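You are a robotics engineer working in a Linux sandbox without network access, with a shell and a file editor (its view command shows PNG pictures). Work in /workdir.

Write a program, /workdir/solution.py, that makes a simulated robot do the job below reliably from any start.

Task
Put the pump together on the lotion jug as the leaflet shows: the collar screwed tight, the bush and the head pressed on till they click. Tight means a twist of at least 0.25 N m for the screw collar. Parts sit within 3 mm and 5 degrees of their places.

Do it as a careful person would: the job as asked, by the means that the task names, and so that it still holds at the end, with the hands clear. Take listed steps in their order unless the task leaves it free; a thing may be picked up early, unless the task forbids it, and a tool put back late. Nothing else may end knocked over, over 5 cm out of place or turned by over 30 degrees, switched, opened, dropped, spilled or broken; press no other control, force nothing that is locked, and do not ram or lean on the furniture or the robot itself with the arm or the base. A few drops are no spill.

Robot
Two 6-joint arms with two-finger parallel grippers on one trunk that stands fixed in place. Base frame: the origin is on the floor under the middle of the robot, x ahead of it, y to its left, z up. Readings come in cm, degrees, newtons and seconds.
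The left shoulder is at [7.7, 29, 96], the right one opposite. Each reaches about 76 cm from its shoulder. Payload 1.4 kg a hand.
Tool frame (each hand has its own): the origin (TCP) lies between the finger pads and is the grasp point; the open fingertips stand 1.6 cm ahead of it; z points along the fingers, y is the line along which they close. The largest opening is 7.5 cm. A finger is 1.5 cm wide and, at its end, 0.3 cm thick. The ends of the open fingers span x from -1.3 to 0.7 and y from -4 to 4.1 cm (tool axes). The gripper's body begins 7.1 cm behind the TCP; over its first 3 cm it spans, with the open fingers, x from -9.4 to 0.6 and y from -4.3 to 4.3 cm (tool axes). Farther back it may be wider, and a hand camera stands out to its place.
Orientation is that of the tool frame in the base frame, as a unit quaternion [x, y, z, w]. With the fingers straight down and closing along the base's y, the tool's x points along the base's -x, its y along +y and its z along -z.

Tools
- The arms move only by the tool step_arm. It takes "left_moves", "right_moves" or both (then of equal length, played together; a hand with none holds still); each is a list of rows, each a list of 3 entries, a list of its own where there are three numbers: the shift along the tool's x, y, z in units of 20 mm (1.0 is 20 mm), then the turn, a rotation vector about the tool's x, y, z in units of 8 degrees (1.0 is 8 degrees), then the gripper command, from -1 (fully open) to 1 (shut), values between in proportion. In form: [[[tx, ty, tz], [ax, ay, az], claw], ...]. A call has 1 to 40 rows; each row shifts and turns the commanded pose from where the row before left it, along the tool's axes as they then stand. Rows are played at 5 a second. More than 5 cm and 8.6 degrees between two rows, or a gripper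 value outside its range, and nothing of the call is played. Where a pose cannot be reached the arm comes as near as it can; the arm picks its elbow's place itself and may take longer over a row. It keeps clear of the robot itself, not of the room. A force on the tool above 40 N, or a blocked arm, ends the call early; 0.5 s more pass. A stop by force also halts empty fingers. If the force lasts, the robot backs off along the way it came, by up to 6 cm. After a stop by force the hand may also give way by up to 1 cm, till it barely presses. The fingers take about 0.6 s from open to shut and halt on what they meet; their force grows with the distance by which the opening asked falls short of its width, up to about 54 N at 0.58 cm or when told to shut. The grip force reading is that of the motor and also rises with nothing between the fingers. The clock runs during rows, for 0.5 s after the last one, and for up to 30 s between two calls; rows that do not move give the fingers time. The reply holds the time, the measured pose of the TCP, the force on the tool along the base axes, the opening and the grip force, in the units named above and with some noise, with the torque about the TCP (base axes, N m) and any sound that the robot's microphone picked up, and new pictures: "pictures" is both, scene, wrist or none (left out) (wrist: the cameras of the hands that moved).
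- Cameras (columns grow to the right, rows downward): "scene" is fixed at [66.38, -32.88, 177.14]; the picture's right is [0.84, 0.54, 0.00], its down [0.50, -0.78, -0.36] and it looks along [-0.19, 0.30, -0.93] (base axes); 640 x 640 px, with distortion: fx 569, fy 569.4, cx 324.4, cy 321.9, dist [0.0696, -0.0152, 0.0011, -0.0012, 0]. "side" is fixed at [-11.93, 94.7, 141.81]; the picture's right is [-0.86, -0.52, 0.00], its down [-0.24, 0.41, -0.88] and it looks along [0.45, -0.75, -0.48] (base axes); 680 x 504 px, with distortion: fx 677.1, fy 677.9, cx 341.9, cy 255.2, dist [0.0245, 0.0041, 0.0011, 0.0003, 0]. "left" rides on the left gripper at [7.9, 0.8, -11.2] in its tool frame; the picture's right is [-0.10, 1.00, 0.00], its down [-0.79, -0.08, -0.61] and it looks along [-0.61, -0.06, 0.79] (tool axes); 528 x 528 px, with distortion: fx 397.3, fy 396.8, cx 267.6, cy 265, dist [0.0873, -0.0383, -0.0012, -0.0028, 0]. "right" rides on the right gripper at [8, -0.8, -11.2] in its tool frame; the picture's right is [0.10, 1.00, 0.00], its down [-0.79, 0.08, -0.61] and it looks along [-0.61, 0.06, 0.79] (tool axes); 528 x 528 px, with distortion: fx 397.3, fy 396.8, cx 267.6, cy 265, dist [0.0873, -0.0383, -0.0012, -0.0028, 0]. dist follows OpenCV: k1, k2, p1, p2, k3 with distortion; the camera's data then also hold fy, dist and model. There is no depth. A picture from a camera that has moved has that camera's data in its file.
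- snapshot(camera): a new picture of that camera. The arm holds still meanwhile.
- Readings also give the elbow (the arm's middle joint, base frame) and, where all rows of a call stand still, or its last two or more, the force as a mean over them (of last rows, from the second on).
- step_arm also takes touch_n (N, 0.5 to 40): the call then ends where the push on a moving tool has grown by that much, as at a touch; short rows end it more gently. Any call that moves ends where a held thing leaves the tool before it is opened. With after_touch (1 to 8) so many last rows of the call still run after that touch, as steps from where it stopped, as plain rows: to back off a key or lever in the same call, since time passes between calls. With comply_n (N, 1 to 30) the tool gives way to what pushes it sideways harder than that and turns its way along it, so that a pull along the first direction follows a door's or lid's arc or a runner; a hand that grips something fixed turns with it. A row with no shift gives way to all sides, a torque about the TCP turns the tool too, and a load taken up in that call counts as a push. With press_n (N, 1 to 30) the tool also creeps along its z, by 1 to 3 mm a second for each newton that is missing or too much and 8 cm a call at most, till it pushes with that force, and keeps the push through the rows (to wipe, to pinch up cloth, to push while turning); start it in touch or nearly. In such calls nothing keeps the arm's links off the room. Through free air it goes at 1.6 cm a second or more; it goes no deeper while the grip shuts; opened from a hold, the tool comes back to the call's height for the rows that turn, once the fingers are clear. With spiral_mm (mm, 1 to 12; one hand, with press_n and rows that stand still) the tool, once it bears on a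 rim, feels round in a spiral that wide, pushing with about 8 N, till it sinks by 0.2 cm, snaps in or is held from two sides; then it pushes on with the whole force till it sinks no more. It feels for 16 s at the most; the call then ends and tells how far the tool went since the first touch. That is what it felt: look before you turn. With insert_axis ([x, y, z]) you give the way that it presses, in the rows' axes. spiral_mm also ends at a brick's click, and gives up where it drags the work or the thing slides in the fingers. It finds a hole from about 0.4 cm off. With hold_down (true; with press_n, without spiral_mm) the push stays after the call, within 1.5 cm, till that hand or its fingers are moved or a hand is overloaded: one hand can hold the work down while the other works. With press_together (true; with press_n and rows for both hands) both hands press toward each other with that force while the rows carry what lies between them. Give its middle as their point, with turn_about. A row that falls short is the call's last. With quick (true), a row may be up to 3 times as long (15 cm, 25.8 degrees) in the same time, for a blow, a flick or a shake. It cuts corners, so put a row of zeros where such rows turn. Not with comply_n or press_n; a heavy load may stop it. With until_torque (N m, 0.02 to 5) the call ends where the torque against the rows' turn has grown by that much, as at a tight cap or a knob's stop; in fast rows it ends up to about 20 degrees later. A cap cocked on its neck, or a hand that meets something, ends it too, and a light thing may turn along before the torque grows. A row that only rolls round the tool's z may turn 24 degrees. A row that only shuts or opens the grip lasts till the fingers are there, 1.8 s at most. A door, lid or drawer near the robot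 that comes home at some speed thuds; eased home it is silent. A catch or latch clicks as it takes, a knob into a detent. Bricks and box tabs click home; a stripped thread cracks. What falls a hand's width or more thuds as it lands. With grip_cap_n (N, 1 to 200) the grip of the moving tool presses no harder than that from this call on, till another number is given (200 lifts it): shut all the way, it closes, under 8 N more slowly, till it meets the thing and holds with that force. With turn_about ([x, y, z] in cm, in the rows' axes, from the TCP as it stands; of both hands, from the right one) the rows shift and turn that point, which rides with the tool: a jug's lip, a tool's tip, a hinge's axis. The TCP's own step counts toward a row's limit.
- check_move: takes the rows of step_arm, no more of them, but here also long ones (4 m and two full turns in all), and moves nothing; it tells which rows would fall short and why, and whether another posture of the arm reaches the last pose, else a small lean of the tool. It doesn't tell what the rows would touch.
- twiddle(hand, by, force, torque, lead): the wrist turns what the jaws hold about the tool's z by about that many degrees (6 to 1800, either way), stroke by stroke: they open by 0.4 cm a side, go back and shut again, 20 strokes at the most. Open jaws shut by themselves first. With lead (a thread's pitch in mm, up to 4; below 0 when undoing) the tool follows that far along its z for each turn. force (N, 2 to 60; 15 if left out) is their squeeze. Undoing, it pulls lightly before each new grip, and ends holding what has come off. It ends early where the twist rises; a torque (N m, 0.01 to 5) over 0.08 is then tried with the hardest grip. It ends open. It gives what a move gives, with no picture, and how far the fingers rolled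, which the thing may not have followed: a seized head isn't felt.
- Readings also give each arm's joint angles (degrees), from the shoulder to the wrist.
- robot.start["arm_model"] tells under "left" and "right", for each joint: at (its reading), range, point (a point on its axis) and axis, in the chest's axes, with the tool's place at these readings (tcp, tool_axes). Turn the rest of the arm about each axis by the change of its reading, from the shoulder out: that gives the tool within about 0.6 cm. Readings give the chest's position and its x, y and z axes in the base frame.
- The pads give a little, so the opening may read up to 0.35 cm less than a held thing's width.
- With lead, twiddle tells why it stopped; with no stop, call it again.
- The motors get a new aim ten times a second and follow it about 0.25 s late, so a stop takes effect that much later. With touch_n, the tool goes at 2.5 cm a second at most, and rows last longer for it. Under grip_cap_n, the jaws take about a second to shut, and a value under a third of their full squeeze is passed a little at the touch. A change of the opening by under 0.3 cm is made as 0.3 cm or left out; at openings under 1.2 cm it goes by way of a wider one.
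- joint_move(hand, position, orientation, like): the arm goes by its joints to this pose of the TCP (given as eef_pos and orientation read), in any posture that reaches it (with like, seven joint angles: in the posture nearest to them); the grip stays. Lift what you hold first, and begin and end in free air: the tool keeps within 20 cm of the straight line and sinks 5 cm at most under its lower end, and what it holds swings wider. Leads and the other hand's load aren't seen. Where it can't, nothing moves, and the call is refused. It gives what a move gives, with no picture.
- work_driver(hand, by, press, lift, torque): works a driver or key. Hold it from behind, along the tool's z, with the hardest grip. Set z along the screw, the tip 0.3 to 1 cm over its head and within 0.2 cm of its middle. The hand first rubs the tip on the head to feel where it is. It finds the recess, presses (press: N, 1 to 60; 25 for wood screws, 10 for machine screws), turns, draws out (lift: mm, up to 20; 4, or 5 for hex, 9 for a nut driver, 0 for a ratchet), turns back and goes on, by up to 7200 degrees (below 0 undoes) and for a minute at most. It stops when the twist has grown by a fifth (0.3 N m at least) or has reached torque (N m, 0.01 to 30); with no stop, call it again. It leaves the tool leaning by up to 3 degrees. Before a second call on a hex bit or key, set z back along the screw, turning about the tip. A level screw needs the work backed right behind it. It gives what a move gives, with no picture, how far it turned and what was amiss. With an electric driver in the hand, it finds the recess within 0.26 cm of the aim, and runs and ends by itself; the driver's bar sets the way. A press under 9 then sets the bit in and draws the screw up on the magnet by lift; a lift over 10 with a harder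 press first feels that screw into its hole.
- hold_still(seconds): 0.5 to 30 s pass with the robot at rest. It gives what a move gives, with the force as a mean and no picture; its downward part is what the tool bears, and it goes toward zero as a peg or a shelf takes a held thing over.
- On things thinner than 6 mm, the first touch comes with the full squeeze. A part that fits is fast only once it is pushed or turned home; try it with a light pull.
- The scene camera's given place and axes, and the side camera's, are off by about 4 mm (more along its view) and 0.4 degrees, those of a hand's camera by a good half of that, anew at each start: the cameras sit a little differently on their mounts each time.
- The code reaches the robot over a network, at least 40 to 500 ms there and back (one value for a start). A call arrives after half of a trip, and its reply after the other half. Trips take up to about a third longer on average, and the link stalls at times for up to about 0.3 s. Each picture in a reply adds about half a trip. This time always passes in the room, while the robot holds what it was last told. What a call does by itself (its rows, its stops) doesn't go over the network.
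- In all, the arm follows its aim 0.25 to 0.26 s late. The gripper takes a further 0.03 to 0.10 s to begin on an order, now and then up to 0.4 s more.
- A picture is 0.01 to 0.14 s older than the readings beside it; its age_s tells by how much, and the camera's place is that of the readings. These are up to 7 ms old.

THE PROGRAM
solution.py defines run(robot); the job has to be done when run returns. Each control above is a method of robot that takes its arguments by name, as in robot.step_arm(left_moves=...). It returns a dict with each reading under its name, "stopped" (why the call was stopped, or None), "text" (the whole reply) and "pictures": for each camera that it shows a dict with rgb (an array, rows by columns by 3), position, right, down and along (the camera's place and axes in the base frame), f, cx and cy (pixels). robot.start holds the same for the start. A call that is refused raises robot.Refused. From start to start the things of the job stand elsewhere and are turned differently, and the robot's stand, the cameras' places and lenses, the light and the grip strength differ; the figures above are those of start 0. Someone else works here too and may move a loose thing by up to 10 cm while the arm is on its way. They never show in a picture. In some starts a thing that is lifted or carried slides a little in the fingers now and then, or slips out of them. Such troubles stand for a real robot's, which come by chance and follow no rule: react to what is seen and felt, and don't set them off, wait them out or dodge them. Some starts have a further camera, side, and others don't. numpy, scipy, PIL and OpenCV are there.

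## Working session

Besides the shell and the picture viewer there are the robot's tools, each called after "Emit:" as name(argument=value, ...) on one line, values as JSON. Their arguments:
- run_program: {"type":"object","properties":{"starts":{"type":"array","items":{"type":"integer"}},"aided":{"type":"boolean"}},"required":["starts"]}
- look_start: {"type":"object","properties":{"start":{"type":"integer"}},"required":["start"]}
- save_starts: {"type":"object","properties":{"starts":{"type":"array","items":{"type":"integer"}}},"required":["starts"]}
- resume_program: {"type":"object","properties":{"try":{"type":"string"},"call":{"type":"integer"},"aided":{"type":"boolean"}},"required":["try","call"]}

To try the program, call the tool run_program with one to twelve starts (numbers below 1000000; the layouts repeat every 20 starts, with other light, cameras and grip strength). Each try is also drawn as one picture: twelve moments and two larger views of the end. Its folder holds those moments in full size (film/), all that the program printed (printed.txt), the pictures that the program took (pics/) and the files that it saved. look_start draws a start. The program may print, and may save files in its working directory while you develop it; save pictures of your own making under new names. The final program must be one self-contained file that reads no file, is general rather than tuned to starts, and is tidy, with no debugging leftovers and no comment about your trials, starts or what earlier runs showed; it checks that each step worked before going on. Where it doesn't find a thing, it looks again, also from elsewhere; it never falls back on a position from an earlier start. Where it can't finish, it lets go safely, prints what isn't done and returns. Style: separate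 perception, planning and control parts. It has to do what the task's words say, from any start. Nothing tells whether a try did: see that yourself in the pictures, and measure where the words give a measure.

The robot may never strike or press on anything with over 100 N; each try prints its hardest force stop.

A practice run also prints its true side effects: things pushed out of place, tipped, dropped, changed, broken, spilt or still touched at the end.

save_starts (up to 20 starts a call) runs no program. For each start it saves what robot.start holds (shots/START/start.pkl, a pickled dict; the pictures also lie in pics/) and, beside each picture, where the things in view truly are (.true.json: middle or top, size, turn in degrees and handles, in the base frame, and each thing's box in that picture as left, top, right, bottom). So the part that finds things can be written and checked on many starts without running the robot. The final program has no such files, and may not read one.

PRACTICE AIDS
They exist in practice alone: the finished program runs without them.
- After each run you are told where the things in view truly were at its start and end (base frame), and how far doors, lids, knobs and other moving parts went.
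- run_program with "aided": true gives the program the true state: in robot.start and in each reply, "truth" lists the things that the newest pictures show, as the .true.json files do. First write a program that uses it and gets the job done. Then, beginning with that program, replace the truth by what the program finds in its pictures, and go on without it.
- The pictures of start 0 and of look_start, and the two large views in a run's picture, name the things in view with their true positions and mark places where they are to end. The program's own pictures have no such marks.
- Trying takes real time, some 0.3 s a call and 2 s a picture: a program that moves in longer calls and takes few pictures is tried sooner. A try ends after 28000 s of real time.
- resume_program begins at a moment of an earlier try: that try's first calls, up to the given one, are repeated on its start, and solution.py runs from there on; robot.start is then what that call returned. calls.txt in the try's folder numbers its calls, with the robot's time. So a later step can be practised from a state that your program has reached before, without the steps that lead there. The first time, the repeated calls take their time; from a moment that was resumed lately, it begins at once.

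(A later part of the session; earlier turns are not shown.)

```bash
cd /workdir; cat src/e_belief.py src/f_scene.py src/g_finder.py
```

```text
# ======================================================================================
# Perception 2: one Kalman filter over the arms' errors, the cameras and all things
# ======================================================================================

class ArmErrors:
    """How a tool's true pose differs from its reading.

    The values are: the base's shift (3) and turn (3), the joints' offsets (6), the sag of elbow and
    wrist and the sway's gain (3), the links' lengths (3), and the joints' present play (6).
    """

    PLAY = np.array([0.15, 0.08, 0.07, 0.12, 0.08, 0.08]) * DEG
    SIGMA = np.r_[0.7, 0.5, 0.3, np.array([0.4, 0.5, 0.6, 0.05, 0.5, 0.2, 2.3, 2.3, 2.3, 0.2, 0.35, 0.15]) * DEG,
                  0.09, 0.09, 0.09, PLAY]
    USUAL = np.r_[0, 0, 0, np.array([0, -0.9, 0, 0, 0.7, 0, 0, 0, 0, 0.1, 0.75, -0.27]) * DEG, np.zeros(9)]

    def __init__(self, chain, reading):
        self.chain, self.values = chain, self.USUAL.copy()
        self.read(reading)

    def read(self, reading):
        self.reading, self.q = reading, self.chain.solve(reading)[0]
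        tool, points, axes = self.chain.links(self.q)
        palm = apply(tool, [-3, 0, -9])
        loads = [0.8 * (points[3] - points[2]) / 2 + 0.5 * (points[4] - points[2]) + 0.6 * (palm - points[2]),
                 0.5 * (points[4] - points[3]) + 0.6 * (palm - points[3])]
        self.loading = np.zeros((6, 3))
        self.loading[[2, 3, 4], [0, 1, 2]] = [*(np.cross(loads, -UP) @ axes[2] / 20), self.q[4] - np.pi / 2]
        self.lengths = unit(np.diff(points[1:5], axis=0)).T

    def base(self):
        return nudge(frame(self.chain.base), self.values[:6]) @ frame(-self.chain.base)

    def offsets(self):
        return self.values[6:12] + self.loading @ self.values[12:15] + self.values[18:]

    def locate(self):
        """The true pose, and how it moves with the values."""
        q = self.q + self.offsets()
        pose = self.base() @ self.chain.pose(q) @ inv(self.chain.pose(self.q)) @ self.reading
        pose[:3, 3] += self.lengths @ self.values[15:18]
        J = self.chain.jacobian(q)
        stretch = np.vstack([self.lengths, np.zeros((3, 3))])
        return pose, np.hstack([carry(self.chain.base, pose[:3, 3]), J, J @ self.loading, stretch, J])

    def pose_at(self, q):
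        return self.base() @ self.chain.pose(q + self.offsets())

    def solve(self, poses):
        """Joint readings at which the tool truly has these poses, and the angle left to a limit."""
        return self.chain.solve(inv(self.base()) @ poses, self.offsets())


class Belief:
    """Poses, each relative to a parent (None is the base), with one covariance over all their steps."""

    def __init__(self):
        self.arms, self.poses, self.parents, self.slots = {}, {}, {}, {}
        self.covariance = np.zeros((0, 0))

    def _reset(self, name, block):
        if name not in self.slots:
            self.slots[name] = slice(len(self.covariance), len(self.covariance) + len(block))
            self.covariance = np.pad(self.covariance, (0, len(block)))
        slot = self.slots[name]
        self.covariance[slot] = self.covariance[:, slot] = 0
        self.covariance[slot, slot] = block

    def add_arm(self, hand, arm):
        self.arms[hand] = arm
        self._reset(hand, np.diag(arm.SIGMA ** 2))

    def put(self, name, pose, covariance, parent=None):
        """Starts afresh with a pose; the covariance is in the thing's own axes."""
        self.poses[name], self.parents[name] = pose, parent
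        self._reset(name, both(pose) @ covariance @ both(pose).T)

    def forget(self, name):
        self.poses.pop(name, None)
        self.parents.pop(name, None)

    def loosen(self, name, covariance):
        """Allows for the thing having moved; the covariance is in its own axes."""
        axes, slot = both(self.poses[name]), self.slots[name]
        self.covariance[slot, slot] += axes @ covariance @ axes.T

    def arm_moved(self, hand, travel):
        """Once the arm has moved, each joint rests anywhere in its play."""
        arm, slot = self.arms[hand], self.slots[hand]
        kept, play = np.exp(-(travel + 0.15 * travel.max()) / (3 * arm.PLAY)), np.arange(slot.stop - 6, slot.stop)
        arm.values[-6:] *= kept
        self.covariance[play] *= kept[:, None]
        self.covariance[:, play] *= kept
        self.covariance[play, play] += (1 - kept ** 2) * arm.PLAY ** 2

    def locate(self, name):
        """The pose in the base frame, and how it moves with the whole state."""
        J = np.zeros((6, len(self.covariance)))
        if name is None:
            return np.eye(4), J
        if name in self.arms:
            pose, J[:, self.slots[name]] = self.arms[name].locate()
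            return pose, J
        parent, J = self.locate(self.parents[name])
        pose = parent @ self.poses[name]
        J = carry(parent[:3, 3], pose[:3, 3]) @ J
        J[:, self.slots[name]] += both(parent)
        return pose, J

    def pose(self, name):
        return self.locate(name)[0]

    def between(self, viewer, name):
        """The pose in the viewer's frame, and how it moves with the whole state."""
        (A, JA), (B, JB) = self.locate(viewer), self.locate(name)
        return inv(A) @ B, both(A).T @ (JB - carry(A[:3, 3], B[:3, 3]) @ JA)

    def doubt(self, viewer, name):
        J = self.between(viewer, name)[1]
        return J @ self.covariance @ J.T

    def attach(self, name, parent):
        """From now on the thing moves with this parent."""
        pose, J = self.between(parent, name)
        change = np.eye(len(self.covariance))
        change[self.slots[name]] = J
        self.covariance = change @ self.covariance @ change.T
        self.poses[name], self.parents[name] = pose, parent

    def correct(self, J, misses, noise):
        reach = self.covariance @ J.T
        gain = np.linalg.solve(J @ reach + noise, reach.T).T
        step = gain @ misses
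        self.covariance -= gain @ reach.T
        self.covariance = (self.covariance + self.covariance.T) / 2
        for hand, arm in self.arms.items():
            arm.values += step[self.slots[hand]]
        for name, pose in self.poses.items():
            self.poses[name] = nudge(pose, step[self.slots[name]])

    def constrain(self, viewer, name, rule, sigma):
        """Takes in that rule(pose in the viewer's frame) is zero, within sigma."""
        pose, J = self.between(viewer, name)
        value = np.atleast_1d(rule(pose))
        slopes = np.array([(np.atleast_1d(rule(nudge(pose, step))) - value) / 1e-4 for step in np.eye(6) * 1e-4])
        self.correct(slopes.T @ J, -value, np.diag(np.broadcast_to(sigma, value.shape) ** 2))

    def absorb(self, camera, name, fit, nuisance):
        """Takes in a fit; the nuisance is the covariance of the errors that it cannot know of."""
        pose, J = self.between(camera, name)
        sizes, axes = np.linalg.eigh(fit.information * 0.3)
        sizes, axes = sizes[sizes > 1], axes[:, sizes > 1]
        H = (axes * np.sqrt(sizes)).T
        misses = H @ gap(pose, fit.pose) + axes.T @ fit.pull * 0.3 / np.sqrt(sizes)
        self.correct(H @ J, misses, np.eye(len(H)) + H @ nuisance @ H.T)
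# ======================================================================================
# Perception 3: the scene, kept up to date from readings and pictures
# ======================================================================================

def lens(hand):
    return hand + " camera"


def tilt(pose):
    return angle_between(pose[:3, 2], UP)


def doubts(name, shift, turn_degrees):
    """A covariance in a thing's own axes, without the turns that do not show."""
    form = PARTS[name].form if name in PARTS else "keyed"
    shown = [form != "ball"] * 2 + [form == "keyed" or name == "spring"]
    return spread(shift, np.broadcast_to(turn_degrees, 3) * shown)


class Scene:
    """Where everything is, as far as it has been seen."""

    def __init__(self, start):
        self.belief, self.openings, self.mounts = Belief(), {}, {}
        chest = frame(start["chest position"], Rotation.from_matrix(np.array(start["chest axes"]).T).as_matrix())
        for hand in HANDS:
            reading = tool_pose(start, hand)
            self.belief.add_arm(hand, ArmErrors(Chain(start["arm_model"][hand], chest), reading))
            self.mounts[hand] = inv(reading) @ Picture(start["pictures"][hand]).told_pose
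            self.belief.put(lens(hand), self.mounts[hand], spread(0.22, 0.25), hand)
            self.openings[hand] = start[hand + "_grip_width"]
        self.belief.put("scene camera", Picture(start["pictures"]["scene"]).told_pose, spread((0.5, 0.5, 0.9), 0.5))
        self.arms = self.belief.arms

    def note(self, reply):
        for hand in HANDS:
            before = self.arms[hand].q
            self.arms[hand].read(tool_pose(reply, hand))
            self.belief.arm_moved(hand, np.maximum(np.abs(self.arms[hand].q - before) - 0.08 * DEG, 0))
            self.openings[hand] = reply[hand + "_grip_width"]

    def pose(self, name):
        return self.belief.pose(name)

    def knows(self, name):
        return name in self.belief.poses

    def things(self, without=()):
        return [name for name in SHAPES if self.knows(name) and name not in without]

    def held_by(self, hand):
        return next((name for name in PARTS if self.belief.parents.get(name) == hand), None)

    def hand_solids(self, hand, tool=None, opening=None):
        """Fingers, palm and camera, as they are or as they would be."""
        tool, opening = (self.pose(hand), self.openings[hand]) if tool is None else (tool, opening)
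        fingers = [(shape, tool @ frame([0, side * opening / 2, 0])) for shape, side in zip(FINGERS, SIDES)]
        return fingers + [(PALM, tool), (CAMERA_BODY, tool @ self.mounts[hand])]

    def arm_solids(self, hand):
        joints = self.arms[hand].chain.links(self.arms[hand].q)[1]
        limbs = [(LIMB, frame(a, rot_between(UP, b - a))) for a, b in zip(joints[1:3], joints[2:4])]
        return self.hand_solids(hand) + limbs

    def solids(self, without=()):
        return [(SHAPES[name], self.pose(name)) for name in self.things(without)]

    def support(self, points):
        """The height of the table or board under each point."""
        heights = np.full(np.shape(points)[:-1], TABLE)
        for name in self.things():
            if name.endswith("board"):
                local = apply(inv(self.pose(name)), points)
                heights[np.abs(local[..., :2]).max(-1) < 12.75] = TABLE + BOARD_THICKNESS
        return heights


class View:
    """A picture together with the scene that it shows."""

    def __init__(self, scene, source, data):
        self.scene, self.belief, self.source, self.camera = scene, scene.belief, source, lens(source)
        self.picture = Picture(data)
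        if source in HANDS:
            scene.arms[source].read(self.picture.told_pose @ inv(scene.mounts[source]))

    @property
    def pose(self):
        return self.belief.pose(self.camera)

    def hider(self, without=()):
        """A test for which points (in the camera's frame) lie behind something else."""
        solids = self.scene.solids(without)
        for hand in HANDS:
            solids += self.scene.hand_solids(hand)[:2] if hand == self.source else self.scene.arm_solids(hand)
        camera = self.pose
        solids = [(shape, inv(pose) @ camera) for shape, pose in solids]

        def hidden(points):
            behind = (points[:, 1] > 0.27 * points[:, 2]) & (self.source in HANDS)
            for shape, back in solids:
                if not behind.all():
                    behind[~behind] = shape.blocks(apply(back, points[~behind]), back[:3, 3])
            return behind
        return hidden

    def relief(self, name):
        return self.picture.wires if name == "spring" else self.picture.edges

    def fit(self, name, guess=None, covariance=None):
        if guess is None:
            guess, covariance = self.belief.between(self.camera, name)[0], self.belief.doubt(self.camera, name)
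        return Fitter(self.picture, self.relief(name), SHAPES[name], guess, covariance, self.hider([name])).best()

    def take_in(self, name, fit):
        distance, pixel = np.linalg.norm(fit.pose[:3, 3]), fit.pose[2, 3] / self.picture.focal[0]
        size = min(SHAPES[name].radius, 0.25 * distance)
        nuisance = spread(0.005 + 0.08 * abs(pixel), 0.2 * abs(pixel) / size / DEG)
        nuisance[:3, :3] += np.outer(fit.pose[:3, 3], fit.pose[:3, 3]) * (0.2 * pixel / size) ** 2
        self.belief.absorb(self.camera, name, fit, nuisance)

    def measure(self, name):
        """Refines a known thing's pose. Gives True if it is there, False if not, None if one cannot tell."""
        fit = self.fit(name)
        if fit.count < 14 or fit.share_seen < 0.2:
            return None
        if name in PARTS and (fit.support < 0.45 or fit.surprise > 20):
            slack = doubts(name, 0.3, 5)
            guess = self.belief.between(self.camera, name)[0]
            again = self.fit(name, guess, self.belief.doubt(self.camera, name) + both(guess) @ slack @ both(guess).T)
            if again.support > 0.55 and again.surprise < 20:
                self.belief.loosen(name, slack)
                fit = again
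        if fit.support < 0.45 or fit.surprise > 30:
            return False if fit.share_seen > 0.5 else None
        self.take_in(name, fit)
        return True

    def study(self, names):
        return {name: self.measure(name) for name in names if self.scene.knows(name)}

    def calibrate(self):
        """Finds from the empty fingers how the hand's camera sits on its mount."""
        half = self.scene.openings[self.source] / 2
        fingers = Shape([Hull(solid.corners() + [0, side * half, 0])
                         for shape, side in zip(FINGERS, SIDES) for solid in shape.solids], 0.1, 3.0)
        fingers.creased[:] = False
        guess, covariance = self.belief.between(self.camera, self.source)[0], self.belief.doubt(self.camera, self.source)
        fit = Fitter(self.picture, self.picture.edges, fingers, guess, covariance,
                     lambda points: points[:, 1] > 0.25 * points[:, 2]).best()
        if fit.support > 0.4:
            self.belief.absorb(self.camera, self.source, fit, spread(0.015, 0.08))
        return fit.support > 0.4
# ======================================================================================
# Perception 4: finding things whose place is not known
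# ======================================================================================

def line_score(relief, pixels, normals, weights, blur):
    """How well outlines (rows of pixels) lie on the picture's lines, from 0 to 1."""
    layer = np.round(np.arctan2(normals[:, 1], normals[:, 0]) / np.pi * BINS).astype(int) % BINS
    nearness = relief.near_line(blur)
    spots = np.clip(pixels + 0.5, 0, np.array(nearness.shape[:0:-1]) - 1).astype(np.int32)
    return nearness[layer, spots[..., 1], spots[..., 0]] @ (weights / weights.sum() / 255)


def find_furniture(view, name, height, xs, ys):
    """Searches a range of the table for a thing that stands about square to the robot."""
    back, hidden, ranked = inv(view.pose), view.hider([name]), []
    middle = np.array([np.mean(xs), np.mean(ys), height])
    shifts = np.array(list(product(np.arange(*xs, 0.7), np.arange(*ys, 0.7), [height]))) - middle
    for yaw in np.arange(-21, 22, 3) * DEG:
        pose = back @ frame(middle) @ spin(yaw)
        outline = Outline(view.picture, SHAPES[name], pose, lambda points: np.zeros(len(points), bool), 120)
        if len(outline) > 20:
            pixels = view.picture.project(apply(pose, outline.points) + (shifts @ back[:3, :3].T)[:, None])
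            scores = line_score(view.picture.edges, pixels, outline.seen_at(pose)[1], outline.weights, 2)
            ranked += [(-scores[k], *(middle + shifts[k]), yaw) for k in np.argsort(-scores)[:8]]
    best, slack = (0.5, None), spread((0.6, 0.6, 0.02), (0.02, 0.02, 2.5))
    for _, *place, yaw in distinct(np.array(sorted(ranked)), [0, 1, 1, 0, 12], 1.5, 4):
        guess = back @ frame(place) @ spin(yaw)
        doubt = both(guess) @ slack @ both(guess).T + np.diag([0, 0, 0.6 ** 2, 0, 0, 0])
        fit = Fitter(view.picture, view.picture.edges, SHAPES[name], guess, doubt, hidden).best()
        if fit.support > best[0] and fit.share_seen > 0.3:
            best = (fit.support, fit, frame(place) @ spin(yaw))
    if best[1] is not None:
        view.belief.put(name, best[2], spread((3, 3, 0.01), (0.01, 0.01, 5)))
        view.take_in(name, best[1])
    return best[1] is not None


def find_workplace(view):
    """Finds the jug in its holder, then the boards and the leaflet around it."""
    scene = view.scene
    if not scene.knows("jug") and not find_furniture(view, "jug", TABLE + NECK_HEIGHT, (30, 62), (-22, 22)):
        return False
    x, y = scene.pose("jug")[:2, 3]
    for name, height, xs, ys in (("holder", 0, (-1.5, 1.5), (-1.5, 1.5)), ("leaflet", 0, (27, 45), (-18, 18)),
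                                 ("left board", BOARD_THICKNESS, (-14, 16), (16, 44)),
                                 ("right board", BOARD_THICKNESS, (-14, 16), (-44, -16))):
        if not scene.knows(name):
            find_furniture(view, name, TABLE + height, np.add(xs, x), np.add(ys, y))
    return all(map(scene.knows, FURNITURE))
```

```bash
cd /workdir; cat src/m_planner.py
```

```text
# ======================================================================================
# Planning: clearance, routes, grasps and viewpoints
# ======================================================================================

BITES = ((-0.2, 0.0), (-0.1, 0.45), (0.0, 0.8), (0.15, 1.05))       # x and z of the spot on the pads
APPROACH = 5.0
FLIP = spin(np.pi, (1, 0, 0))


def thinned(points, spacing):
    return points[np.unique(np.round(points / spacing), axis=0, return_index=True)[1]]


def finger_points(shape):
    points = np.vstack([shape.corners, shape.edges[shape.creased, 0], shape.skin[:, 0]])
    near_tip = points[:, 2] > -1.5
    return np.vstack([shape.corners, thinned(points[near_tip], 0.45), thinned(points[~near_tip], 1.2)])


FINGER_POINTS = [finger_points(shape) for shape in FINGERS]
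PALM_POINTS = thinned(np.vstack([PALM.edges[:, 0], PALM.skin[:, 0]]), 2.0)
CAMERA_POINTS = np.vstack([CAMERA_BODY.corners, CAMERA_BODY.edges[:, 0]])


def pad_points(opening):
    return np.vstack([points + [0, side * opening / 2, 0] for points, side in zip(FINGER_POINTS, SIDES)])


class Room:
    """What one hand has to keep clear of."""

    def __init__(self, scene, hand, without=(), extra=(), with_other_arm=True):
        solids = scene.solids([*without, scene.held_by(hand)]) + list(extra)
        solids += scene.arm_solids(other(hand)) if with_other_arm else []
        self.solids = [(solid, inv(pose), apply(pose, solid.centre)) for shape, pose in solids for solid in shape.solids]
        self.body = np.vstack([PALM_POINTS, apply(scene.mounts[hand], CAMERA_POINTS)])

    def distance(self, points, enough=3.0):
        nearest = min(enough, points[:, 2].min() - TABLE)
        low, high = points.min(0), points.max(0)
        for solid, back, centre in self.solids:
            if np.linalg.norm(centre - np.clip(centre, low, high)) < solid.radius + nearest:
                near = points[np.sum((points - centre) ** 2, 1) < (solid.radius + max(nearest, 0)) ** 2]
                if len(near):
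                    nearest = min(nearest, solid.distance(apply(back, near)).min())
        return float(nearest)

    def clearance(self, tools, opening, load=np.zeros((0, 3)), enough=3.0):
        """The least gap around the hand, and what it carries, at these poses of the tool."""
        front = np.vstack([pad_points(opening), load])
        for tool in np.reshape(tools, (-1, 4, 4)):
            enough = self.distance(apply(tool, front), enough)
            enough = self.distance(apply(tool, self.body), enough + 0.3) - 0.3
        return enough


def plan_route(scene, hand, goal):
    """Joint waypoints to the goal: straight if that is free, else with the arm lifted between."""
    arm, room, held = scene.arms[hand], Room(scene, hand), scene.held_by(hand)
    load = apply(scene.belief.poses[held], thinned(SHAPES[held].skin[:, 0], 0.9)) if held else np.zeros((0, 3))

    @cache
    def waypoint(end, lift):
        q = (arm.q, goal)[end] + np.array([0, -1, 0, 0.7, 0, 0]) * lift * DEG
        return np.clip(q, arm.chain.limits[0] + 2 * DEG, arm.chain.limits[1] - 2 * DEG) if lift else q

    @cache
    def free(a, b):
        a, b = waypoint(*a), waypoint(*b)
        shares = np.linspace(0, 1, int(np.abs(b - a).max() / (3 * DEG)) + 2)
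        return room.clearance([arm.pose_at(a + share * (b - a)) for share in shares], scene.openings[hand], load)

    ends = [free((end, 0), (end, 0)) for end in (0, 1)]
    best = (-np.inf, None)
    for first, last in sorted(product((0, 5, 11, 19, 30), repeat=2), key=lambda lifts: sum(lifts) + max(lifts)):
        stops = [(0, 0), (0, first), (1, last), (1, 0)]
        wanted = [0.7 * ends[0], min(2.0, 0.7 * ends[0] + first, 0.7 * ends[1] + last), 0.7 * ends[1]]
        spare = min(free(a, b) - min(want, want / 0.7) for a, b, want in zip(stops, stops[1:], wanted))
        if spare > best[0]:
            best = (spare, [waypoint(*stop) for stop in dict.fromkeys(stops)][1:])
        if spare > -0.02:
            break
    return best[1]


@dataclass
class Hold:
    """A way to hold a part: the tool in the part's frame, short of the part's own symmetry."""
    tool: np.ndarray
    width: float
    cost: float


@cache
def holds(name):
    part, found = PARTS[name], []
    if part.form == "ball":
        return [Hold(frame([-x, 0, -z]), part.grips[0][1], 0.1 * z) for x, z in BITES]
    arounds = [a for a in range(-180, 180, 15) if min(abs(a), 180 - abs(a)) < part.sway] if part.form == "keyed" else [0]
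    options = product(enumerate(part.grips), arounds, range(-150, 151, 10), BITES, {part.wall, -part.wall})
    for (rank, (height, width)), around, lean, (x, z), y in options:
        tool = frame([0, 0, height]) @ pointing(around * DEG, lean * DEG) @ frame([-x, y, -z])
        if (part.shape.distance(apply(tool, pad_points(width + 0.3))).min() > 0.06
                and PALM.distance(apply(inv(tool), part.shape.corners)).min() > 0.3):
            found.append(Hold(tool, width, 0.4 * rank + 0.4 * z + 0.3 * abs(np.sin(around * DEG))))
    return found


@cache
def symmetries(name):
    """The changes of a part's frame that leave it the same."""
    part, azimuths = PARTS[name], np.arange(0, 360, 10) * DEG
    if part.form == "ball":
        return np.array([pointing(azimuth, lean * DEG) for azimuth in azimuths for lean in range(0, 61, 10)])
    same = [spin(azimuth) for azimuth in azimuths] if part.form == "round" else [np.eye(4)]
    return np.array(same + [FLIP @ T for T in same if part.reversible])


def lifted(tools, height):
    return frame([0, 0, height]) @ tools


def backed(tools, distance):
    return tools @ frame([0, 0, -distance])


def posture_cost(arm, tools, others):
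    """How awkward the tool's poses are for the arm, given the other poses that go with each."""
    q, room = arm.solve(tools)
    for poses in others:
        room = np.minimum(room, arm.solve(poses)[1])
    cost = (2.0 * np.maximum(1 - room / (14 * DEG), 0) ** 2 + 0.15 * q[..., 5] ** 2 + 0.5 * (q[..., 4] - np.pi / 2) ** 2
            + 8.0 * tools[..., 2, 1] ** 2)
    return np.where((room > 1.5 * DEG) & (np.abs(tools[..., 2, 1]) < 0.45), cost, np.inf)


def tightness_cost(clearance, wanted):
    return 1.5 * max(1 - clearance / wanted, 0) ** 2 + 12 * max(0.08 - clearance, 0)


@dataclass
class Stance:
    """Where the tool is as the fingers shut or open, and how wide they are to be when open."""
    tool: np.ndarray
    opening: float
    cost: float
    height: float = 0.0


class Site:
    """A place where a part is to be taken or left; all its holds are rated roughly, the best of them closely."""

    def __init__(self, scene, hand, name, pose):
        self.part, self.holds = PARTS[name], holds(name)
        self.room = Room(scene, hand, [name], with_other_arm=False)
        pose = frame(pose[:3, 3]) if self.part.form == "ball" else pose
        self.tools = (pose @ symmetries(name))[None] @ np.array([hold.tool for hold in self.holds])[:, None]
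        self.rough = np.full(self.tools.shape[:2], np.inf)
        likely = (self.tools[..., 2, 2] < 0.05) & (np.abs(self.tools[..., 2, 1]) < 0.45)
        self.rough[likely] = self.rate_roughly(scene.arms[hand], self.tools[likely])
        self.known = {}

    def stance(self, index):
        if index not in self.known:
            best = Stance(None, 0, np.inf)
            for k in np.argsort(self.rough[index]):
                if self.rough[index, k] >= best.cost:
                    break
                stance = self.rate_closely(self.tools[index, k], self.holds[index])
                stance.cost += self.rough[index, k]
                best = min(best, stance, key=lambda each: each.cost)
            self.known[index] = best
        return self.known[index]


class OnTable(Site):
    CORNERS = np.array([(0.67, 0, 1.46, 1), (-0.41, 0, 1.46, 1), (-1.55, 0, 0.3, 1), (9.6, 0, -11.2, 1), (-9.5, 0, -4.8, 1)])

    def __init__(self, scene, hand, name, pose):
        self.floor, self.back = float(scene.support(pose[:3, 3])), inv(pose)
        super().__init__(scene, hand, name, pose)

    def rate_roughly(self, arm, tools):
        lowest = (tools[:, 2] @ self.CORNERS.T).min(1)
        cost = posture_cost(arm, tools, [lifted(tools, 2.5), backed(tools, APPROACH)]) + 1.2 * (1 + tools[:, 2, 2])
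        return np.where(lowest > TABLE + 0.05, cost, np.inf)

    def rate_closely(self, tool, hold):
        stances = []
        for slack, cost in ((1.5, 0.0), (0.8, 0.5)):
            opening = min(hold.width + slack, WIDEST)
            clearance = self.room.clearance([tool, backed(tool, 1.5), backed(tool, APPROACH)], opening, enough=0.5)
            clearance = min(clearance, self.room.clearance(tool, hold.width, enough=0.5))
            stances.append(Stance(tool, opening, cost + tightness_cost(clearance, 0.45)))
            if clearance > 0.25:
                break
        return min(stances, key=lambda stance: stance.cost)


class OnJug(Site):
    def rate_roughly(self, arm, tools):
        top = max(self.part.meets, self.part.let_go[-1])
        cost = posture_cost(arm, lifted(tools, self.part.let_go[0]), [lifted(tools, top + 1.5)])
        upright = np.abs(tools[:, 2, 1]) < 0.05
        return np.where(upright, cost + 1.5 * (np.arccos(-tools[:, 2, 2]) - 20 * DEG) ** 2, np.inf)

    def rate_closely(self, tool, hold):
        stances, opening = [], min(hold.width + 1.0, WIDEST)
        for rank, height in enumerate(self.part.let_go):
            pose = lifted(tool, height)
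            clearance = min(self.room.clearance(pose, width, enough=0.3) for width in (hold.width, opening))
            stances.append(Stance(tool, opening, 0.25 * rank + tightness_cost(clearance, 0.25), height))
            if clearance > 0.2:
                break
        return min(stances, key=lambda stance: stance.cost)


@dataclass
class Transfer:
    hand: str = None
    hold: Hold = None
    take: Stance = None
    leave: Stance = None
    cost: float = np.inf


def plan_transfer(hand, source, target, limit=9.0):
    """The best way for a hand to take a part from one site to another."""
    rough = np.array([hold.cost for hold in source.holds]) + source.rough.min(1) + target.rough.min(1)
    best = Transfer(cost=limit)
    for index in np.argsort(rough):
        if rough[index] >= best.cost:
            break
        hold, take = source.holds[index], source.stance(index)
        if hold.cost + take.cost + target.rough[index].min() < best.cost:
            leave = target.stance(index)
            best = min(best, Transfer(hand, hold, take, leave, hold.cost + take.cost + leave.cost),
                       key=lambda transfer: transfer.cost)
    return best


def seat_pose(scene, name):
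    """Where a part is to end: upright over the neck, its front toward the label."""
    return scene.pose("jug") @ frame([0, 0, PARTS[name].seat]) @ spin(np.pi)


def plan_fitting(scene, name, pose, limit=9.0):
    transfers = [plan_transfer(hand, OnTable(scene, hand, name, pose), OnJug(scene, hand, name, seat_pose(scene, name)), limit)
                 for hand in HANDS]
    return min(transfers, key=lambda transfer: transfer.cost)


def plan_view(scene, hand, point, distance, lean=25, away_from=(), azimuth=None):
    """Joint angles from which the hand's camera has the point in the free part of its picture.

    The hand keeps clear of the solids given as away_from, and comes as near as it can to the azimuth.
    """
    arm = scene.arms[hand]
    room = Room(scene, hand, extra=away_from, with_other_arm=not away_from)
    azimuth = heading(point - arm.chain.base) if azimuth is None else azimuth
    options = np.array(list(product(np.arange(-90, 91, 10) * DEG, np.arange(-5, 61, 5) * DEG, distance * np.array([1, 1.15, 1.35, 1.7, 2.2]))))
    spot = scene.mounts[hand][:3, :3] @ unit([0, -0.3, 1])
    tools = np.array([frame(point) @ pointing(azimuth + turn, slant) @ frame(-scene.mounts[hand][:3, 3] - far * spot)
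                      for turn, slant, far in options])
    costs = (posture_cost(arm, tools, []) + 3 * options[:, 0] ** 2 + 3 * (options[:, 1] - lean * DEG) ** 2
             + 2 * (options[:, 2] / distance - 1))
    for index in np.argsort(costs)[:np.isfinite(costs).sum()]:
        if room.clearance(tools[index], scene.openings[hand]) > 2.0:
            return arm.solve(tools[index])[0]
    return None
```

```bash
cd /workdir; cat src/p_control.py src/t_task.py
```

```text
# ======================================================================================
# Control: moving an arm and working its gripper
# ======================================================================================

class Setback(Exception):
    """A move or a check has failed, and the step has to be taken up afresh."""


class Arm:
    """One arm. Its rows lead each joint by as much as friction holds that joint back."""

    DEAD_BAND = np.array([0.16, 0.25, 0.22, 0.45, 0.42, 0.56]) * DEG

    def __init__(self, robot, scene, hand):
        self.robot, self.scene, self.hand, self.model = robot, scene, hand, scene.arms[hand]
        self.aim, self.claw = self.model.q, -1.0

    @property
    def tool(self):
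        return self.scene.pose(self.hand)

    @property
    def opening(self):
        return self.scene.openings[self.hand]

    def still(self, count):
        return [[[0.0] * 3, [0.0] * 3, self.claw]] * count

    def play(self, rows, **options):
        for first in range(0, len(rows), 40):
            try:
                reply = self.robot.step_arm(**{self.hand + "_moves": rows[first:first + 40]}, pictures="none", **options)
            except self.robot.Refused as refusal:
                raise Setback(f"a move was refused: {refusal}") from refusal
            self.scene.note(reply)
            if reply["stopped"]:
                break
        if reply["stopped"] or "press_n" in options:
            self.aim = self.model.q
        return reply

    def rows(self, waypoints):
        """Rows that take the joints through the waypoints."""
        chain, q, rows = self.model.chain, self.model.q, []
        lead = self.aim - q
        for waypoint in waypoints:
            step = np.abs(chain.jacobian(q) * (waypoint - q))
            whole = gap(chain.pose(q), chain.pose(waypoint))
            count = max(np.linalg.norm(whole[:3]) / 2.5, np.linalg.norm(whole[3:]) / (5 * DEG), step[3:].max() / (4 * DEG))
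            for following in np.linspace(q, waypoint, int(count) + 2)[1:]:
                pull = np.minimum(1, np.abs(following - q) / (0.25 * self.DEAD_BAND))
                lead = lead + pull * (np.sign(following - q) * self.DEAD_BAND - lead)
                change = inv(chain.pose(self.aim)) @ chain.pose(following + lead)
                q, self.aim = following, following + lead
                rows.append([(change[:3, 3] / 2).tolist(), (rot_vector(change) / (8 * DEG)).tolist(), self.claw])
        return rows

    def waypoints(self, poses):
        q, room = self.model.solve(np.array([self.tool, *poses]))
        if room[1:].min() < min(room[0], 0) - 6 * DEG:
            raise Setback("a pose is out of reach")
        return q[1:] - q[0] + self.model.q

    def line(self, goal, pace):
        """Poses along a straight line to the goal, a pace apart."""
        step = gap(self.tool, goal)
        count = int(max(np.linalg.norm(step[:3]), 15 * np.linalg.norm(step[3:])) / pace) + 1
        return [nudge(self.tool, step * (k + 1) / count) for k in range(count)]

    def trace(self, poses, **options):
        """Moves through the poses, where meeting something is to be expected."""
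        return self.play(self.rows(self.waypoints(poses)) + self.still(2), **options)

    def follow(self, waypoints):
        reply = self.play(self.rows(waypoints) + self.still(2))
        if reply["stopped"]:
            raise Setback(reply["stopped"])
        miss = waypoints[-1] - self.model.q
        self.aim = self.model.q + np.clip(self.aim - self.model.q - 0.3 * miss, -1.4 * self.DEAD_BAND, 1.4 * self.DEAD_BAND)

    def glide(self, goal, pace=0.5):
        self.follow(self.waypoints(self.line(goal, pace)))

    def travel(self, goal):
        """Goes to these joint angles by a free route."""
        if np.abs(goal - self.model.q).max() > 1.5 * DEG:
            self.follow(plan_route(self.scene, self.hand, goal))

    def go_to(self, tool):
        q, room = self.model.solve(tool)
        if room < -4 * DEG:
            raise Setback("a pose is out of reach")
        self.travel(q)

    def open(self, opening=WIDEST):
        self.claw = float(np.clip(1 - 2 * opening / WIDEST, -1, 1))
        self.play(self.still(3))

    def shut(self, squeeze):
        self.claw = 1.0
        self.play(self.still(6), grip_cap_n=squeeze)


class Cell:
    """The robot with its arms and cameras, and the scene as it knows it."""

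    def __init__(self, robot):
        self.robot, self.scene = robot, Scene(robot.start)
        self.arms = {hand: Arm(robot, self.scene, hand) for hand in HANDS}

    def look(self, source):
        return View(self.scene, source, self.robot.snapshot(camera=source)["pictures"][source])

    def park(self, hand):
        side = SIDES[HANDS.index(hand)]
        self.arms[hand].go_to(frame([28, 45 * side, 100]) @ pointing(15 * side * DEG, 10 * DEG))
# ======================================================================================
# The job
# ======================================================================================

def like(name, pose, reference):
    """Of the poses that leave a part the same, the one nearest to the reference."""
    part = PARTS[name]
    if part.form == "ball":
        return frame(pose[:3, 3], reference[:3, :3])
    if part.reversible and pose[:3, 2] @ reference[:3, 2] < 0:
        pose = pose @ FLIP
    if part.form == "round":
        return frame(pose[:3, 3], rot_between(reference[:3, 2], pose[:3, 2]) @ reference[:3, :3])
    return pose


def size(step):
    return float(np.linalg.norm(step))


def take(cell, name, transfer):
    scene, arm, planned = cell.scene, cell.arms[transfer.hand], cell.scene.pose(name)

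    def grasp():
        return like(name, scene.pose(name), planned) @ inv(planned) @ transfer.take.tool

    def check():
        seen = cell.look(arm.hand).study([*FURNITURE, name])
        if seen[name] is False and name != "steel ball":
            raise Setback(f"the {name} is not where it was")

    cell.park(other(arm.hand))
    arm.open(transfer.take.opening)
    arm.go_to(backed(grasp(), APPROACH))
    check()
    arm.glide(backed(grasp(), 2.5))
    check()
    arm.glide(backed(grasp(), 0.8), 0.3)
    check()
    arm.glide(grasp(), 0.2)
    check()
    log("grasp error", gap(arm.tool, grasp()) * [1, 1, 1, 57, 57, 57])
    arm.shut(PARTS[name].squeeze)
    log("opening", arm.opening)
    if not -0.6 < arm.opening - transfer.hold.width < 0.3:
        raise Setback(f"the fingers did not shut on the {name}")
    scene.belief.attach(name, arm.hand)
    scene.belief.loosen(name, doubts(name, 0.15, 3))
    scene.belief.constrain(arm.hand, name, lambda pose: pose[1, 3] - (inv(transfer.take.tool) @ planned)[1, 3], 0.06)
    arm.glide(lifted(arm.tool, 2.5))
    check()


ONTO = {"gasket": "jug", "barrel": "jug", "steel ball": "barrel", "spring": "barrel", "piston": "barrel", "bush": "piston",
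        "collar": "barrel", "blue ball": "piston", "clip": "piston", "head": "piston"}


def target(scene, name, height):
    pose = lifted(seat_pose(scene, name), height)
    pose[:2, 3] = apply(scene.pose(ONTO[name]), [0, 0, SHAPES[ONTO[name]].corners[:, 2].max()])[:2]
    return pose


def fitted(scene):
    return ["jug"] + [name for name in PARTS if scene.belief.parents.get(name) == "jug"]


def post_observer(cell, name, transfer):
    scene, hand = cell.scene, other(transfer.hand)
    part = PARTS[name]
    tools = [lifted(transfer.leave.tool, height) for height in (0, part.meets + 2)]
    tools.append(backed(lifted(transfer.leave.tool, transfer.leave.height), APPROACH))
    busy = [solid for tool in tools for solid in scene.hand_solids(transfer.hand, tool, WIDEST)]
    point = apply(target(scene, name, part.meets), [0, 0, part.shape.corners[:, 2].min()])
    q = plan_view(scene, hand, point, 17, away_from=busy)
    cell.arms[hand].travel(q)
    cell.look(hand).study(["holder", *fitted(scene)])


def put_on(cell, name, transfer):
    scene, arm, part = cell.scene, cell.arms[transfer.hand], PARTS[name]

    def tool_at(height, reference=None):
        held = scene.belief.poses[name]
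        reference = arm.tool if reference is None else reference
        return like(name, target(scene, name, height), reference @ held) @ inv(held)

    def watch():
        scene.belief.loosen(name, doubts(name, 0.03, 0.5))
        for hand in (arm.hand, other(arm.hand)):
            cell.look(hand).study([name, *fitted(scene)])

    def miss():
        nose = apply(scene.pose(name), [0, 0, 0 if part.reversible or part.form == "ball" else part.shape.corners[:, 2].min()])
        return (target(scene, name, 0)[:3, 3] - nose)[:2]

    post_observer(cell, name, transfer)
    last = max(part.meets + 0.3, transfer.leave.height)
    arm.go_to(tool_at(last + 2.0, transfer.leave.tool))
    scene.belief.loosen(name, doubts(name, 0.1, 2))
    watch()
    bias = np.zeros(3)
    for attempt in range(5):
        arm.glide(frame(bias) @ tool_at(last + 1.0), 0.3)
        arm.glide(frame(bias) @ tool_at(last), 0.2)
        log("before look", miss())
        watch()
        log("miss", miss(), "tilt", tilt(like(name, scene.pose(name), np.eye(4))) / DEG, "doubt", np.sqrt(np.diag(scene.belief.doubt(ONTO[name], name))) * [1, 1, 1, 57, 57, 57])
        if size(miss()) < 0.05:
            break
        if attempt:
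            bias[:2] += 0.7 * miss()
    if last > transfer.leave.height:
        reply = arm.trace(arm.line(lifted(arm.tool, tool_at(transfer.leave.height)[2, 3] - arm.tool[2, 3]), 0.2), touch_n=10)
        watch()
        log("down", reply["stopped"], miss(), scene.pose(name)[2, 3] - seat_pose(scene, name)[2, 3])
    if name == "collar":
        return
    let_go(cell, name, arm, transfer.leave.opening)


def let_go(cell, name, arm, opening):
    scene = cell.scene
    arm.open(opening)
    scene.belief.put(name, inv(scene.pose("jug")) @ like(name, target(scene, name, 0), scene.pose(name)),
                     doubts(name, (0.12, 0.12, 0.6), (2, 2, 10)), "jug")
    scene.belief.loosen("jug", spread((0.05, 0.05, 0), (0, 0, 0.5)))
    for hand in (other(arm.hand), arm.hand):
        cell.look(hand).study(fitted(scene))
    arm.glide(backed(arm.tool, APPROACH))
    for hand in (other(arm.hand), arm.hand):
        cell.look(hand).study(fitted(scene))
    log("left", name, "at", scene.belief.poses[name][:3, 3], "tilt", tilt(scene.pose(name)) / DEG)


def fit_part(cell, name):
    transfer = plan_fitting(cell.scene, name, cell.scene.pose(name))
    log(name, describe(transfer))
    take(cell, name, transfer)
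    put_on(cell, name, transfer)
```

```bash
cd /workdir; cat dev/hooks.py dev/lib.py dev/show.py dev/viz.py dev/truthy.py; cat solution.py
```

```text
# development hooks: logging, overlay pictures, checkpoints, truth
exec(open('/workdir/dev/truthy.py').read())
import traceback
class Dev: calls=0; pics=0; out=None; truth={}; t0=time.time(); last=None; raw=True
def log(*a):
    if Dev.out is None: Dev.out=open('log.txt','w')
    print('[%d]'%Dev.calls,*[('%.2f'%x if isinstance(x,(float,np.floating)) else x) for x in a],file=Dev.out,flush=True)
def describe(t):
    if t.hand is None: return 'NONE'
    f=lambda T:'%.0f/%.0f'%(heading(np.cross(T[:3,1],UP))/DEG,np.arccos(-T[2,2])/DEG)
    return '%s %.1f %s>%s h%.1f w%.1f'%(t.hand[0],t.cost,f(t.take.tool),f(t.leave.tool),t.leave.height,t.hold.width)
def note_truth(r):
    t=r.get('truth')
    if t is None: return
    for x in (t['things'] if isinstance(t,dict) else t):
        n=short(x)
        if n: Dev.truth[n]=dict(x,call=Dev.calls)
class Proxy:
    def __init__(s,robot): s.r=robot;s.start=robot.start;s.Refused=robot.Refused;s.f=open('replies.txt','w');note_truth(robot.start)
    def __getattr__(s,k):
        if k.startswith('__'): raise AttributeError(k)
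        fn=getattr(s.r,k)
        def call(**kw):
            r=fn(**kw);Dev.calls+=1;note_truth(r)
            if k!='snapshot':
                Dev.last=r
                print('[%d]'%Dev.calls,k,{a:(len(b) if a.endswith('moves') else b) for a,b in kw.items()},r['text'].replace('\n',' | '),file=s.f,flush=True)
                if r.get('stopped'): log('STOPPED',r['stopped'])
                for key in r:
                    if 'sound' in key or 'hear' in key: log('SOUND',r[key])
            return r
        return call
_fit=View.fit
def _dev_fit(self,name,guess=None,covariance=None):
    f=_fit(self,name,guess,covariance)
    self.fits.append((name,f))
    return f
View.fit=_dev_fit
_init=View.__init__
def _dev_init(self,scene,source,data):
    _init(self,scene,source,data);self.fits=[];self.call=Dev.calls
View.__init__=_dev_init
_study=View.study
def _dev_study(self,names):
    self.fits=[];r=_study(self,names);dots_={};txt=[]
    for n,f in self.fits:
        if f.count<8: continue
        txt.append('%s%s %.2f/%.0f/%d'%(n,'' if r.get(n) else ('?' if r.get(n) is None else '!'),f.support,f.surprise,f.count))
        o=Outline(self.picture,SHAPES[n],f.pose,self.hider([n]));dots_[n]=(r.get(n),o.seen_at(f.pose)[0].astype('f4')) if len(o) else (None,np.zeros((0,2)))
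    log('  look',self.source,', '.join(txt))
    os.makedirs('v',exist_ok=True);pickle.dump((self.source,dots_),open('v/%d.pkl'%self.call,'wb'))
    cv2.imwrite('v/%d.jpg'%self.call,self.picture.rgb[:,:,::-1],[1,95])
    return r
View.study=_dev_study
def truth_report(cell,names):
    for n in names:
        t=Dev.truth.get(n)
        if t and cell.scene.knows(n): log('   TRUTH',n,t['centre'],'tilt',t['tilt'],'yaw',t['yaw'],'@',t['call'],'belief-true',true_point(n,cell.scene.pose(n))-t['centre'])
def checkpoint(cell,tag):
    b=cell.scene.belief
    st=dict(calls=Dev.calls,scene={k:v for k,v in cell.scene.__dict__.items() if k not in('belief','arms')},poses=b.poses,parents=b.parents,slots=b.slots,cov=b.covariance,
            arms={h:(a.values,a.reading) for h,a in b.arms.items()},ctl={h:(a.aim,a.claw) for h,a in cell.arms.items()},truth=Dev.truth,start=Dev.start,tag=tag)
    os.makedirs('ck',exist_ok=True);pickle.dump(st,open('ck/%d.pkl'%Dev.calls,'wb'));log('CHECKPOINT',tag,Dev.calls,'real %.0f cpu %.0f'%(time.time()-Dev.t0,time.process_time()))
def restore(robot,path):
    st=pickle.load(open(path,'rb'));Dev.start=st['start'];px=Proxy(robot);px.start=st['start'];cell=Cell(px);b=cell.scene.belief
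    cell.scene.__dict__.update(st['scene']);b.poses,b.parents,b.slots,b.covariance=st['poses'],st['parents'],st['slots'],st['cov']
    for h in HANDS:
        b.arms[h].values=st['arms'][h][0];b.arms[h].read(st['arms'][h][1]);cell.arms[h].aim,cell.arms[h].claw=st['ctl'][h]
    Dev.calls=st['calls'];Dev.truth=st['truth'];return cell
def begin(robot):
    Dev.start={k:v for k,v in robot.start.items() if k!='truth'};return Cell(Proxy(robot))
def truth_survey(cell):
    B=cell.scene.belief
    for h in HANDS: cell.park(h)
    for h in HANDS: log('calibrate',h,cell.look(h).calibrate())
    v=cell.look('scene')
    for n,t in Dev.truth.items():
        C=doubts(n,(.1,.1,.01),(.01,.01,0.1 if n=='holder' else 1 if n!='spring' else 100)) if not t['tilt'] else doubts(n,.3,5 if n!='spring' else (5,5,100))
        B.put(n,true_pose(n,t),C)
    v.study(list(FURNITURE))
    for h in HANDS:
        for p in (apply(cell.scene.pose('jug'),[0,0,-2]),cell.scene.pose(h+' board')[:3,3]):
            cell.arms[h].travel(plan_view(cell.scene,h,p,26,lean=15))
            cell.look(h).study(cell.scene.things())
        cell.park(h)
_rows=Arm.rows
def _dev_rows(self,w):
    self.dev_goal=(self.model.q.copy(),np.array(w[-1]),self.aim.copy());return _rows(self,w)
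Arm.rows=_dev_rows
_play=Arm.play
def _dev_play(self,rows,**o):
    g=self.__dict__.pop('dev_goal',None);r=_play(self,rows,**o)
    if g is not None:
        c=self.model.chain;e=gap(c.pose(g[1]),c.pose(self.model.q))
        if Dev.raw: log('  move',self.hand[0],len(rows),'dq',(g[1]-g[0])/DEG,'err',(self.model.q-g[1])/DEG,'xyz',e[:3],'F',np.array(r[self.hand+'_force']))
        with open('moves.pkl','ab') as f: pickle.dump((Dev.calls,self.hand,g,self.aim.copy(),self.model.q.copy(),rows,o,r['stopped']),f)
    return r
Arm.play=_dev_play
import glob,pickle,json,sys,time,os
sys.path.insert(0,'/workdir/dev')
from viz import *
for _f in ['/workdir/src/_head.py']+sorted(glob.glob('/workdir/src/[a-z]_*.py')):
    exec(compile(open(_f).read(),_f,'exec'))
np.set_printoptions(precision=2,suppress=True,linewidth=200)

def load_start(s): return pickle.load(open(f'/workdir/shots/{s}/start.pkl','rb'))
def truth(s):
    T={}
    for c in ['scene','left','right','side']:
        f=f'/workdir/shots/{s}/pics/000_{c}.true.json'
        if not os.path.exists(f): continue
        for t in json.load(open(f))['things']:
            n=t['name']
            if n=='parts board': n='left board' if t['size'][2]>3 else 'right board'
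            T[n]=t
    return T
# usage: show.py RUN [-k scale] [-b x0,y0,x1,y1] [-n cols] [-raw] calls...
import sys,glob,pickle;sys.path.insert(0,'/workdir/dev')
from viz import *
a=sys.argv[1:];run=glob.glob('/workdir/runs/*%s'%a.pop(0))[0] if not a[0].startswith('/') else a.pop(0)
k=1.3;b=(130,40,410,330);n=3;raw=False;ims=[]
while a:
    x=a.pop(0)
    if x=='-k': k=float(a.pop(0))
    elif x=='-b': b=tuple(map(int,a.pop(0).split(',')))
    elif x=='-n': n=int(a.pop(0))
    elif x=='-raw': raw=True
    elif x=='-dots': raw=False
    else:
        im=crop(cv2.imread(f'{run}/v/{x}.jpg')[:,:,::-1],*b,k);src,d=pickle.load(open(f'{run}/v/{x}.pkl','rb'))
        if not raw:
            for nm,(ok,uv) in d.items(): dots(im,uv,b[0],b[1],k,(0,255,0) if ok else (0,255,255) if ok is None else (0,0,255),0.5)
        cv2.putText(im,x+' '+src,(2,12),0,.45,(255,255,255),1);ims.append(im)
sheet(ims,min(n,len(ims)))
import cv2,numpy as np
def crop(rgb,x0,y0,x1,y1,k,grid=0,gamma=0.6):
    im=cv2.warpAffine(np.ascontiguousarray(rgb[:,:,::-1]),np.array([[k,0,-x0*k],[0,k,-y0*k]],float),(int((x1-x0)*k),int((y1-y0)*k)),flags=cv2.INTER_CUBIC)
    im=(255*(im/255.)**gamma).astype('uint8')
    if grid:
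        for x in range(-(-x0//grid)*grid,x1,grid):
            cv2.putText(im,str(x),(int((x-x0)*k),12),0,.4,(0,255,255),1)
            for y in range(-(-y0//grid)*grid,y1,grid): cv2.circle(im,(int((x-x0)*k),int((y-y0)*k)),1,(0,0,255),-1)
        for y in range(-(-y0//grid)*grid,y1,grid): cv2.putText(im,str(y),(0,int((y-y0)*k)),0,.4,(0,255,255),1)
    return im
def dots(im,uv,x0,y0,k,c=(0,0,255),r=1):
    for u in uv: cv2.circle(im,(int(round((u[0]-x0)*k*8)),int(round((u[1]-y0)*k*8))),int(r*8),c,-1,cv2.LINE_AA,3)
def sheet(ims,n,path='/workdir/pics/v.png'):
    h=max(i.shape[0] for i in ims);w=max(i.shape[1] for i in ims)
    ims=[np.pad(i,((0,h-i.shape[0]),(0,w-i.shape[1]),(0,0))) for i in ims]
    while len(ims)%n: ims.append(ims[0]*0)
    cv2.imwrite(path,np.vstack([np.hstack(ims[i:i+n]) for i in range(0,len(ims),n)]))
NAME={'neck gasket':'gasket','pump barrel':'barrel','steel ball':'steel ball','pump spring':'spring','pump piston':'piston','guide bush':'bush','screw collar':'collar','blue ball':'blue ball','lock clip':'clip','pump head':'head','lotion jug':'jug','jug holder':'holder','leaflet':'leaflet','left board':'left board','right board':'right board'}
def short(t):
    if t['name']=='parts board': return 'left board' if t['size'][2]>3 else 'right board'
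    return NAME.get(t['name'])
def true_pose(n,t):
    c=np.array(t['centre'],float);y=t['yaw']*DEG
    if 'board' in n: return frame([c[0],c[1],74.8])@spin(y+np.pi/2)
    if n=='leaflet': return frame([c[0],c[1],74])@spin(y+np.pi/2)
    if n=='holder': return frame([c[0],c[1],74])
    if n=='jug': return frame([c[0],c[1],86.6])@spin(y+np.pi/2)
    if n in('barrel','piston','spring','bush','collar') and t['tilt']>45: return frame(c)@spin(y-np.pi/2)@spin(t['tilt']*DEG,ACROSS)
    if n=='head': return frame(c)@spin(y-np.pi/2)@frame([-1.85,0,0])
    if n=='clip': return frame(c)@spin(y-np.pi/2)@frame([.72,0,0])
    return frame(c)
def true_point(n,T):
    return apply(T,{'head':[1.85,0,0],'clip':[-.72,0,0],'jug':[0,0,-5.75],'holder':[0,0,1.5],'leaflet':[0,0,13.25],'left board':[0,0,1.3],'right board':[0,0,.2]}.get(n,[0,0,0]))
def truth2(s): return {NAME[n]:t for n,t in truth(s).items() if n in NAME}
exec(open('/workdir/dev/lib.py').read());exec(compile(open('/workdir/dev/hooks.py').read(),'hooks','exec'))
def run(robot):
    L=[]
    try:
        cell=begin(robot);sc=cell.scene;Dev.raw=False
        def look(h):
            r=cell.robot.snapshot(camera=h);L.append((h,r['pictures'][h],{k:v for k,v in Dev.last.items() if k not in('pictures','truth')}));return View(sc,h,r['pictures'][h])
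        for h in HANDS: cell.park(h)
        for h in HANDS: log('calibrate',h,look(h).calibrate())
        log(find_workplace(look('scene')))
        for h,side in zip(HANDS,SIDES):
            b=sc.pose(h+' board')[:3,3]
            for p,d,lean in ((apply(sc.pose('jug'),[0,0,-2]),26,15),(b+[11,-5*side,0],32,10),(b,30,0),(b+[-6,5*side,0],26,0)):
                cell.arms[h].travel(plan_view(sc,h,p,d,lean=lean))
                look(h).study(sc.things())
            cell.park(h)
    except Exception: log(traceback.format_exc())
    pickle.dump((Dev.start,L,Dev.truth),open('survey.pkl','wb'))
```

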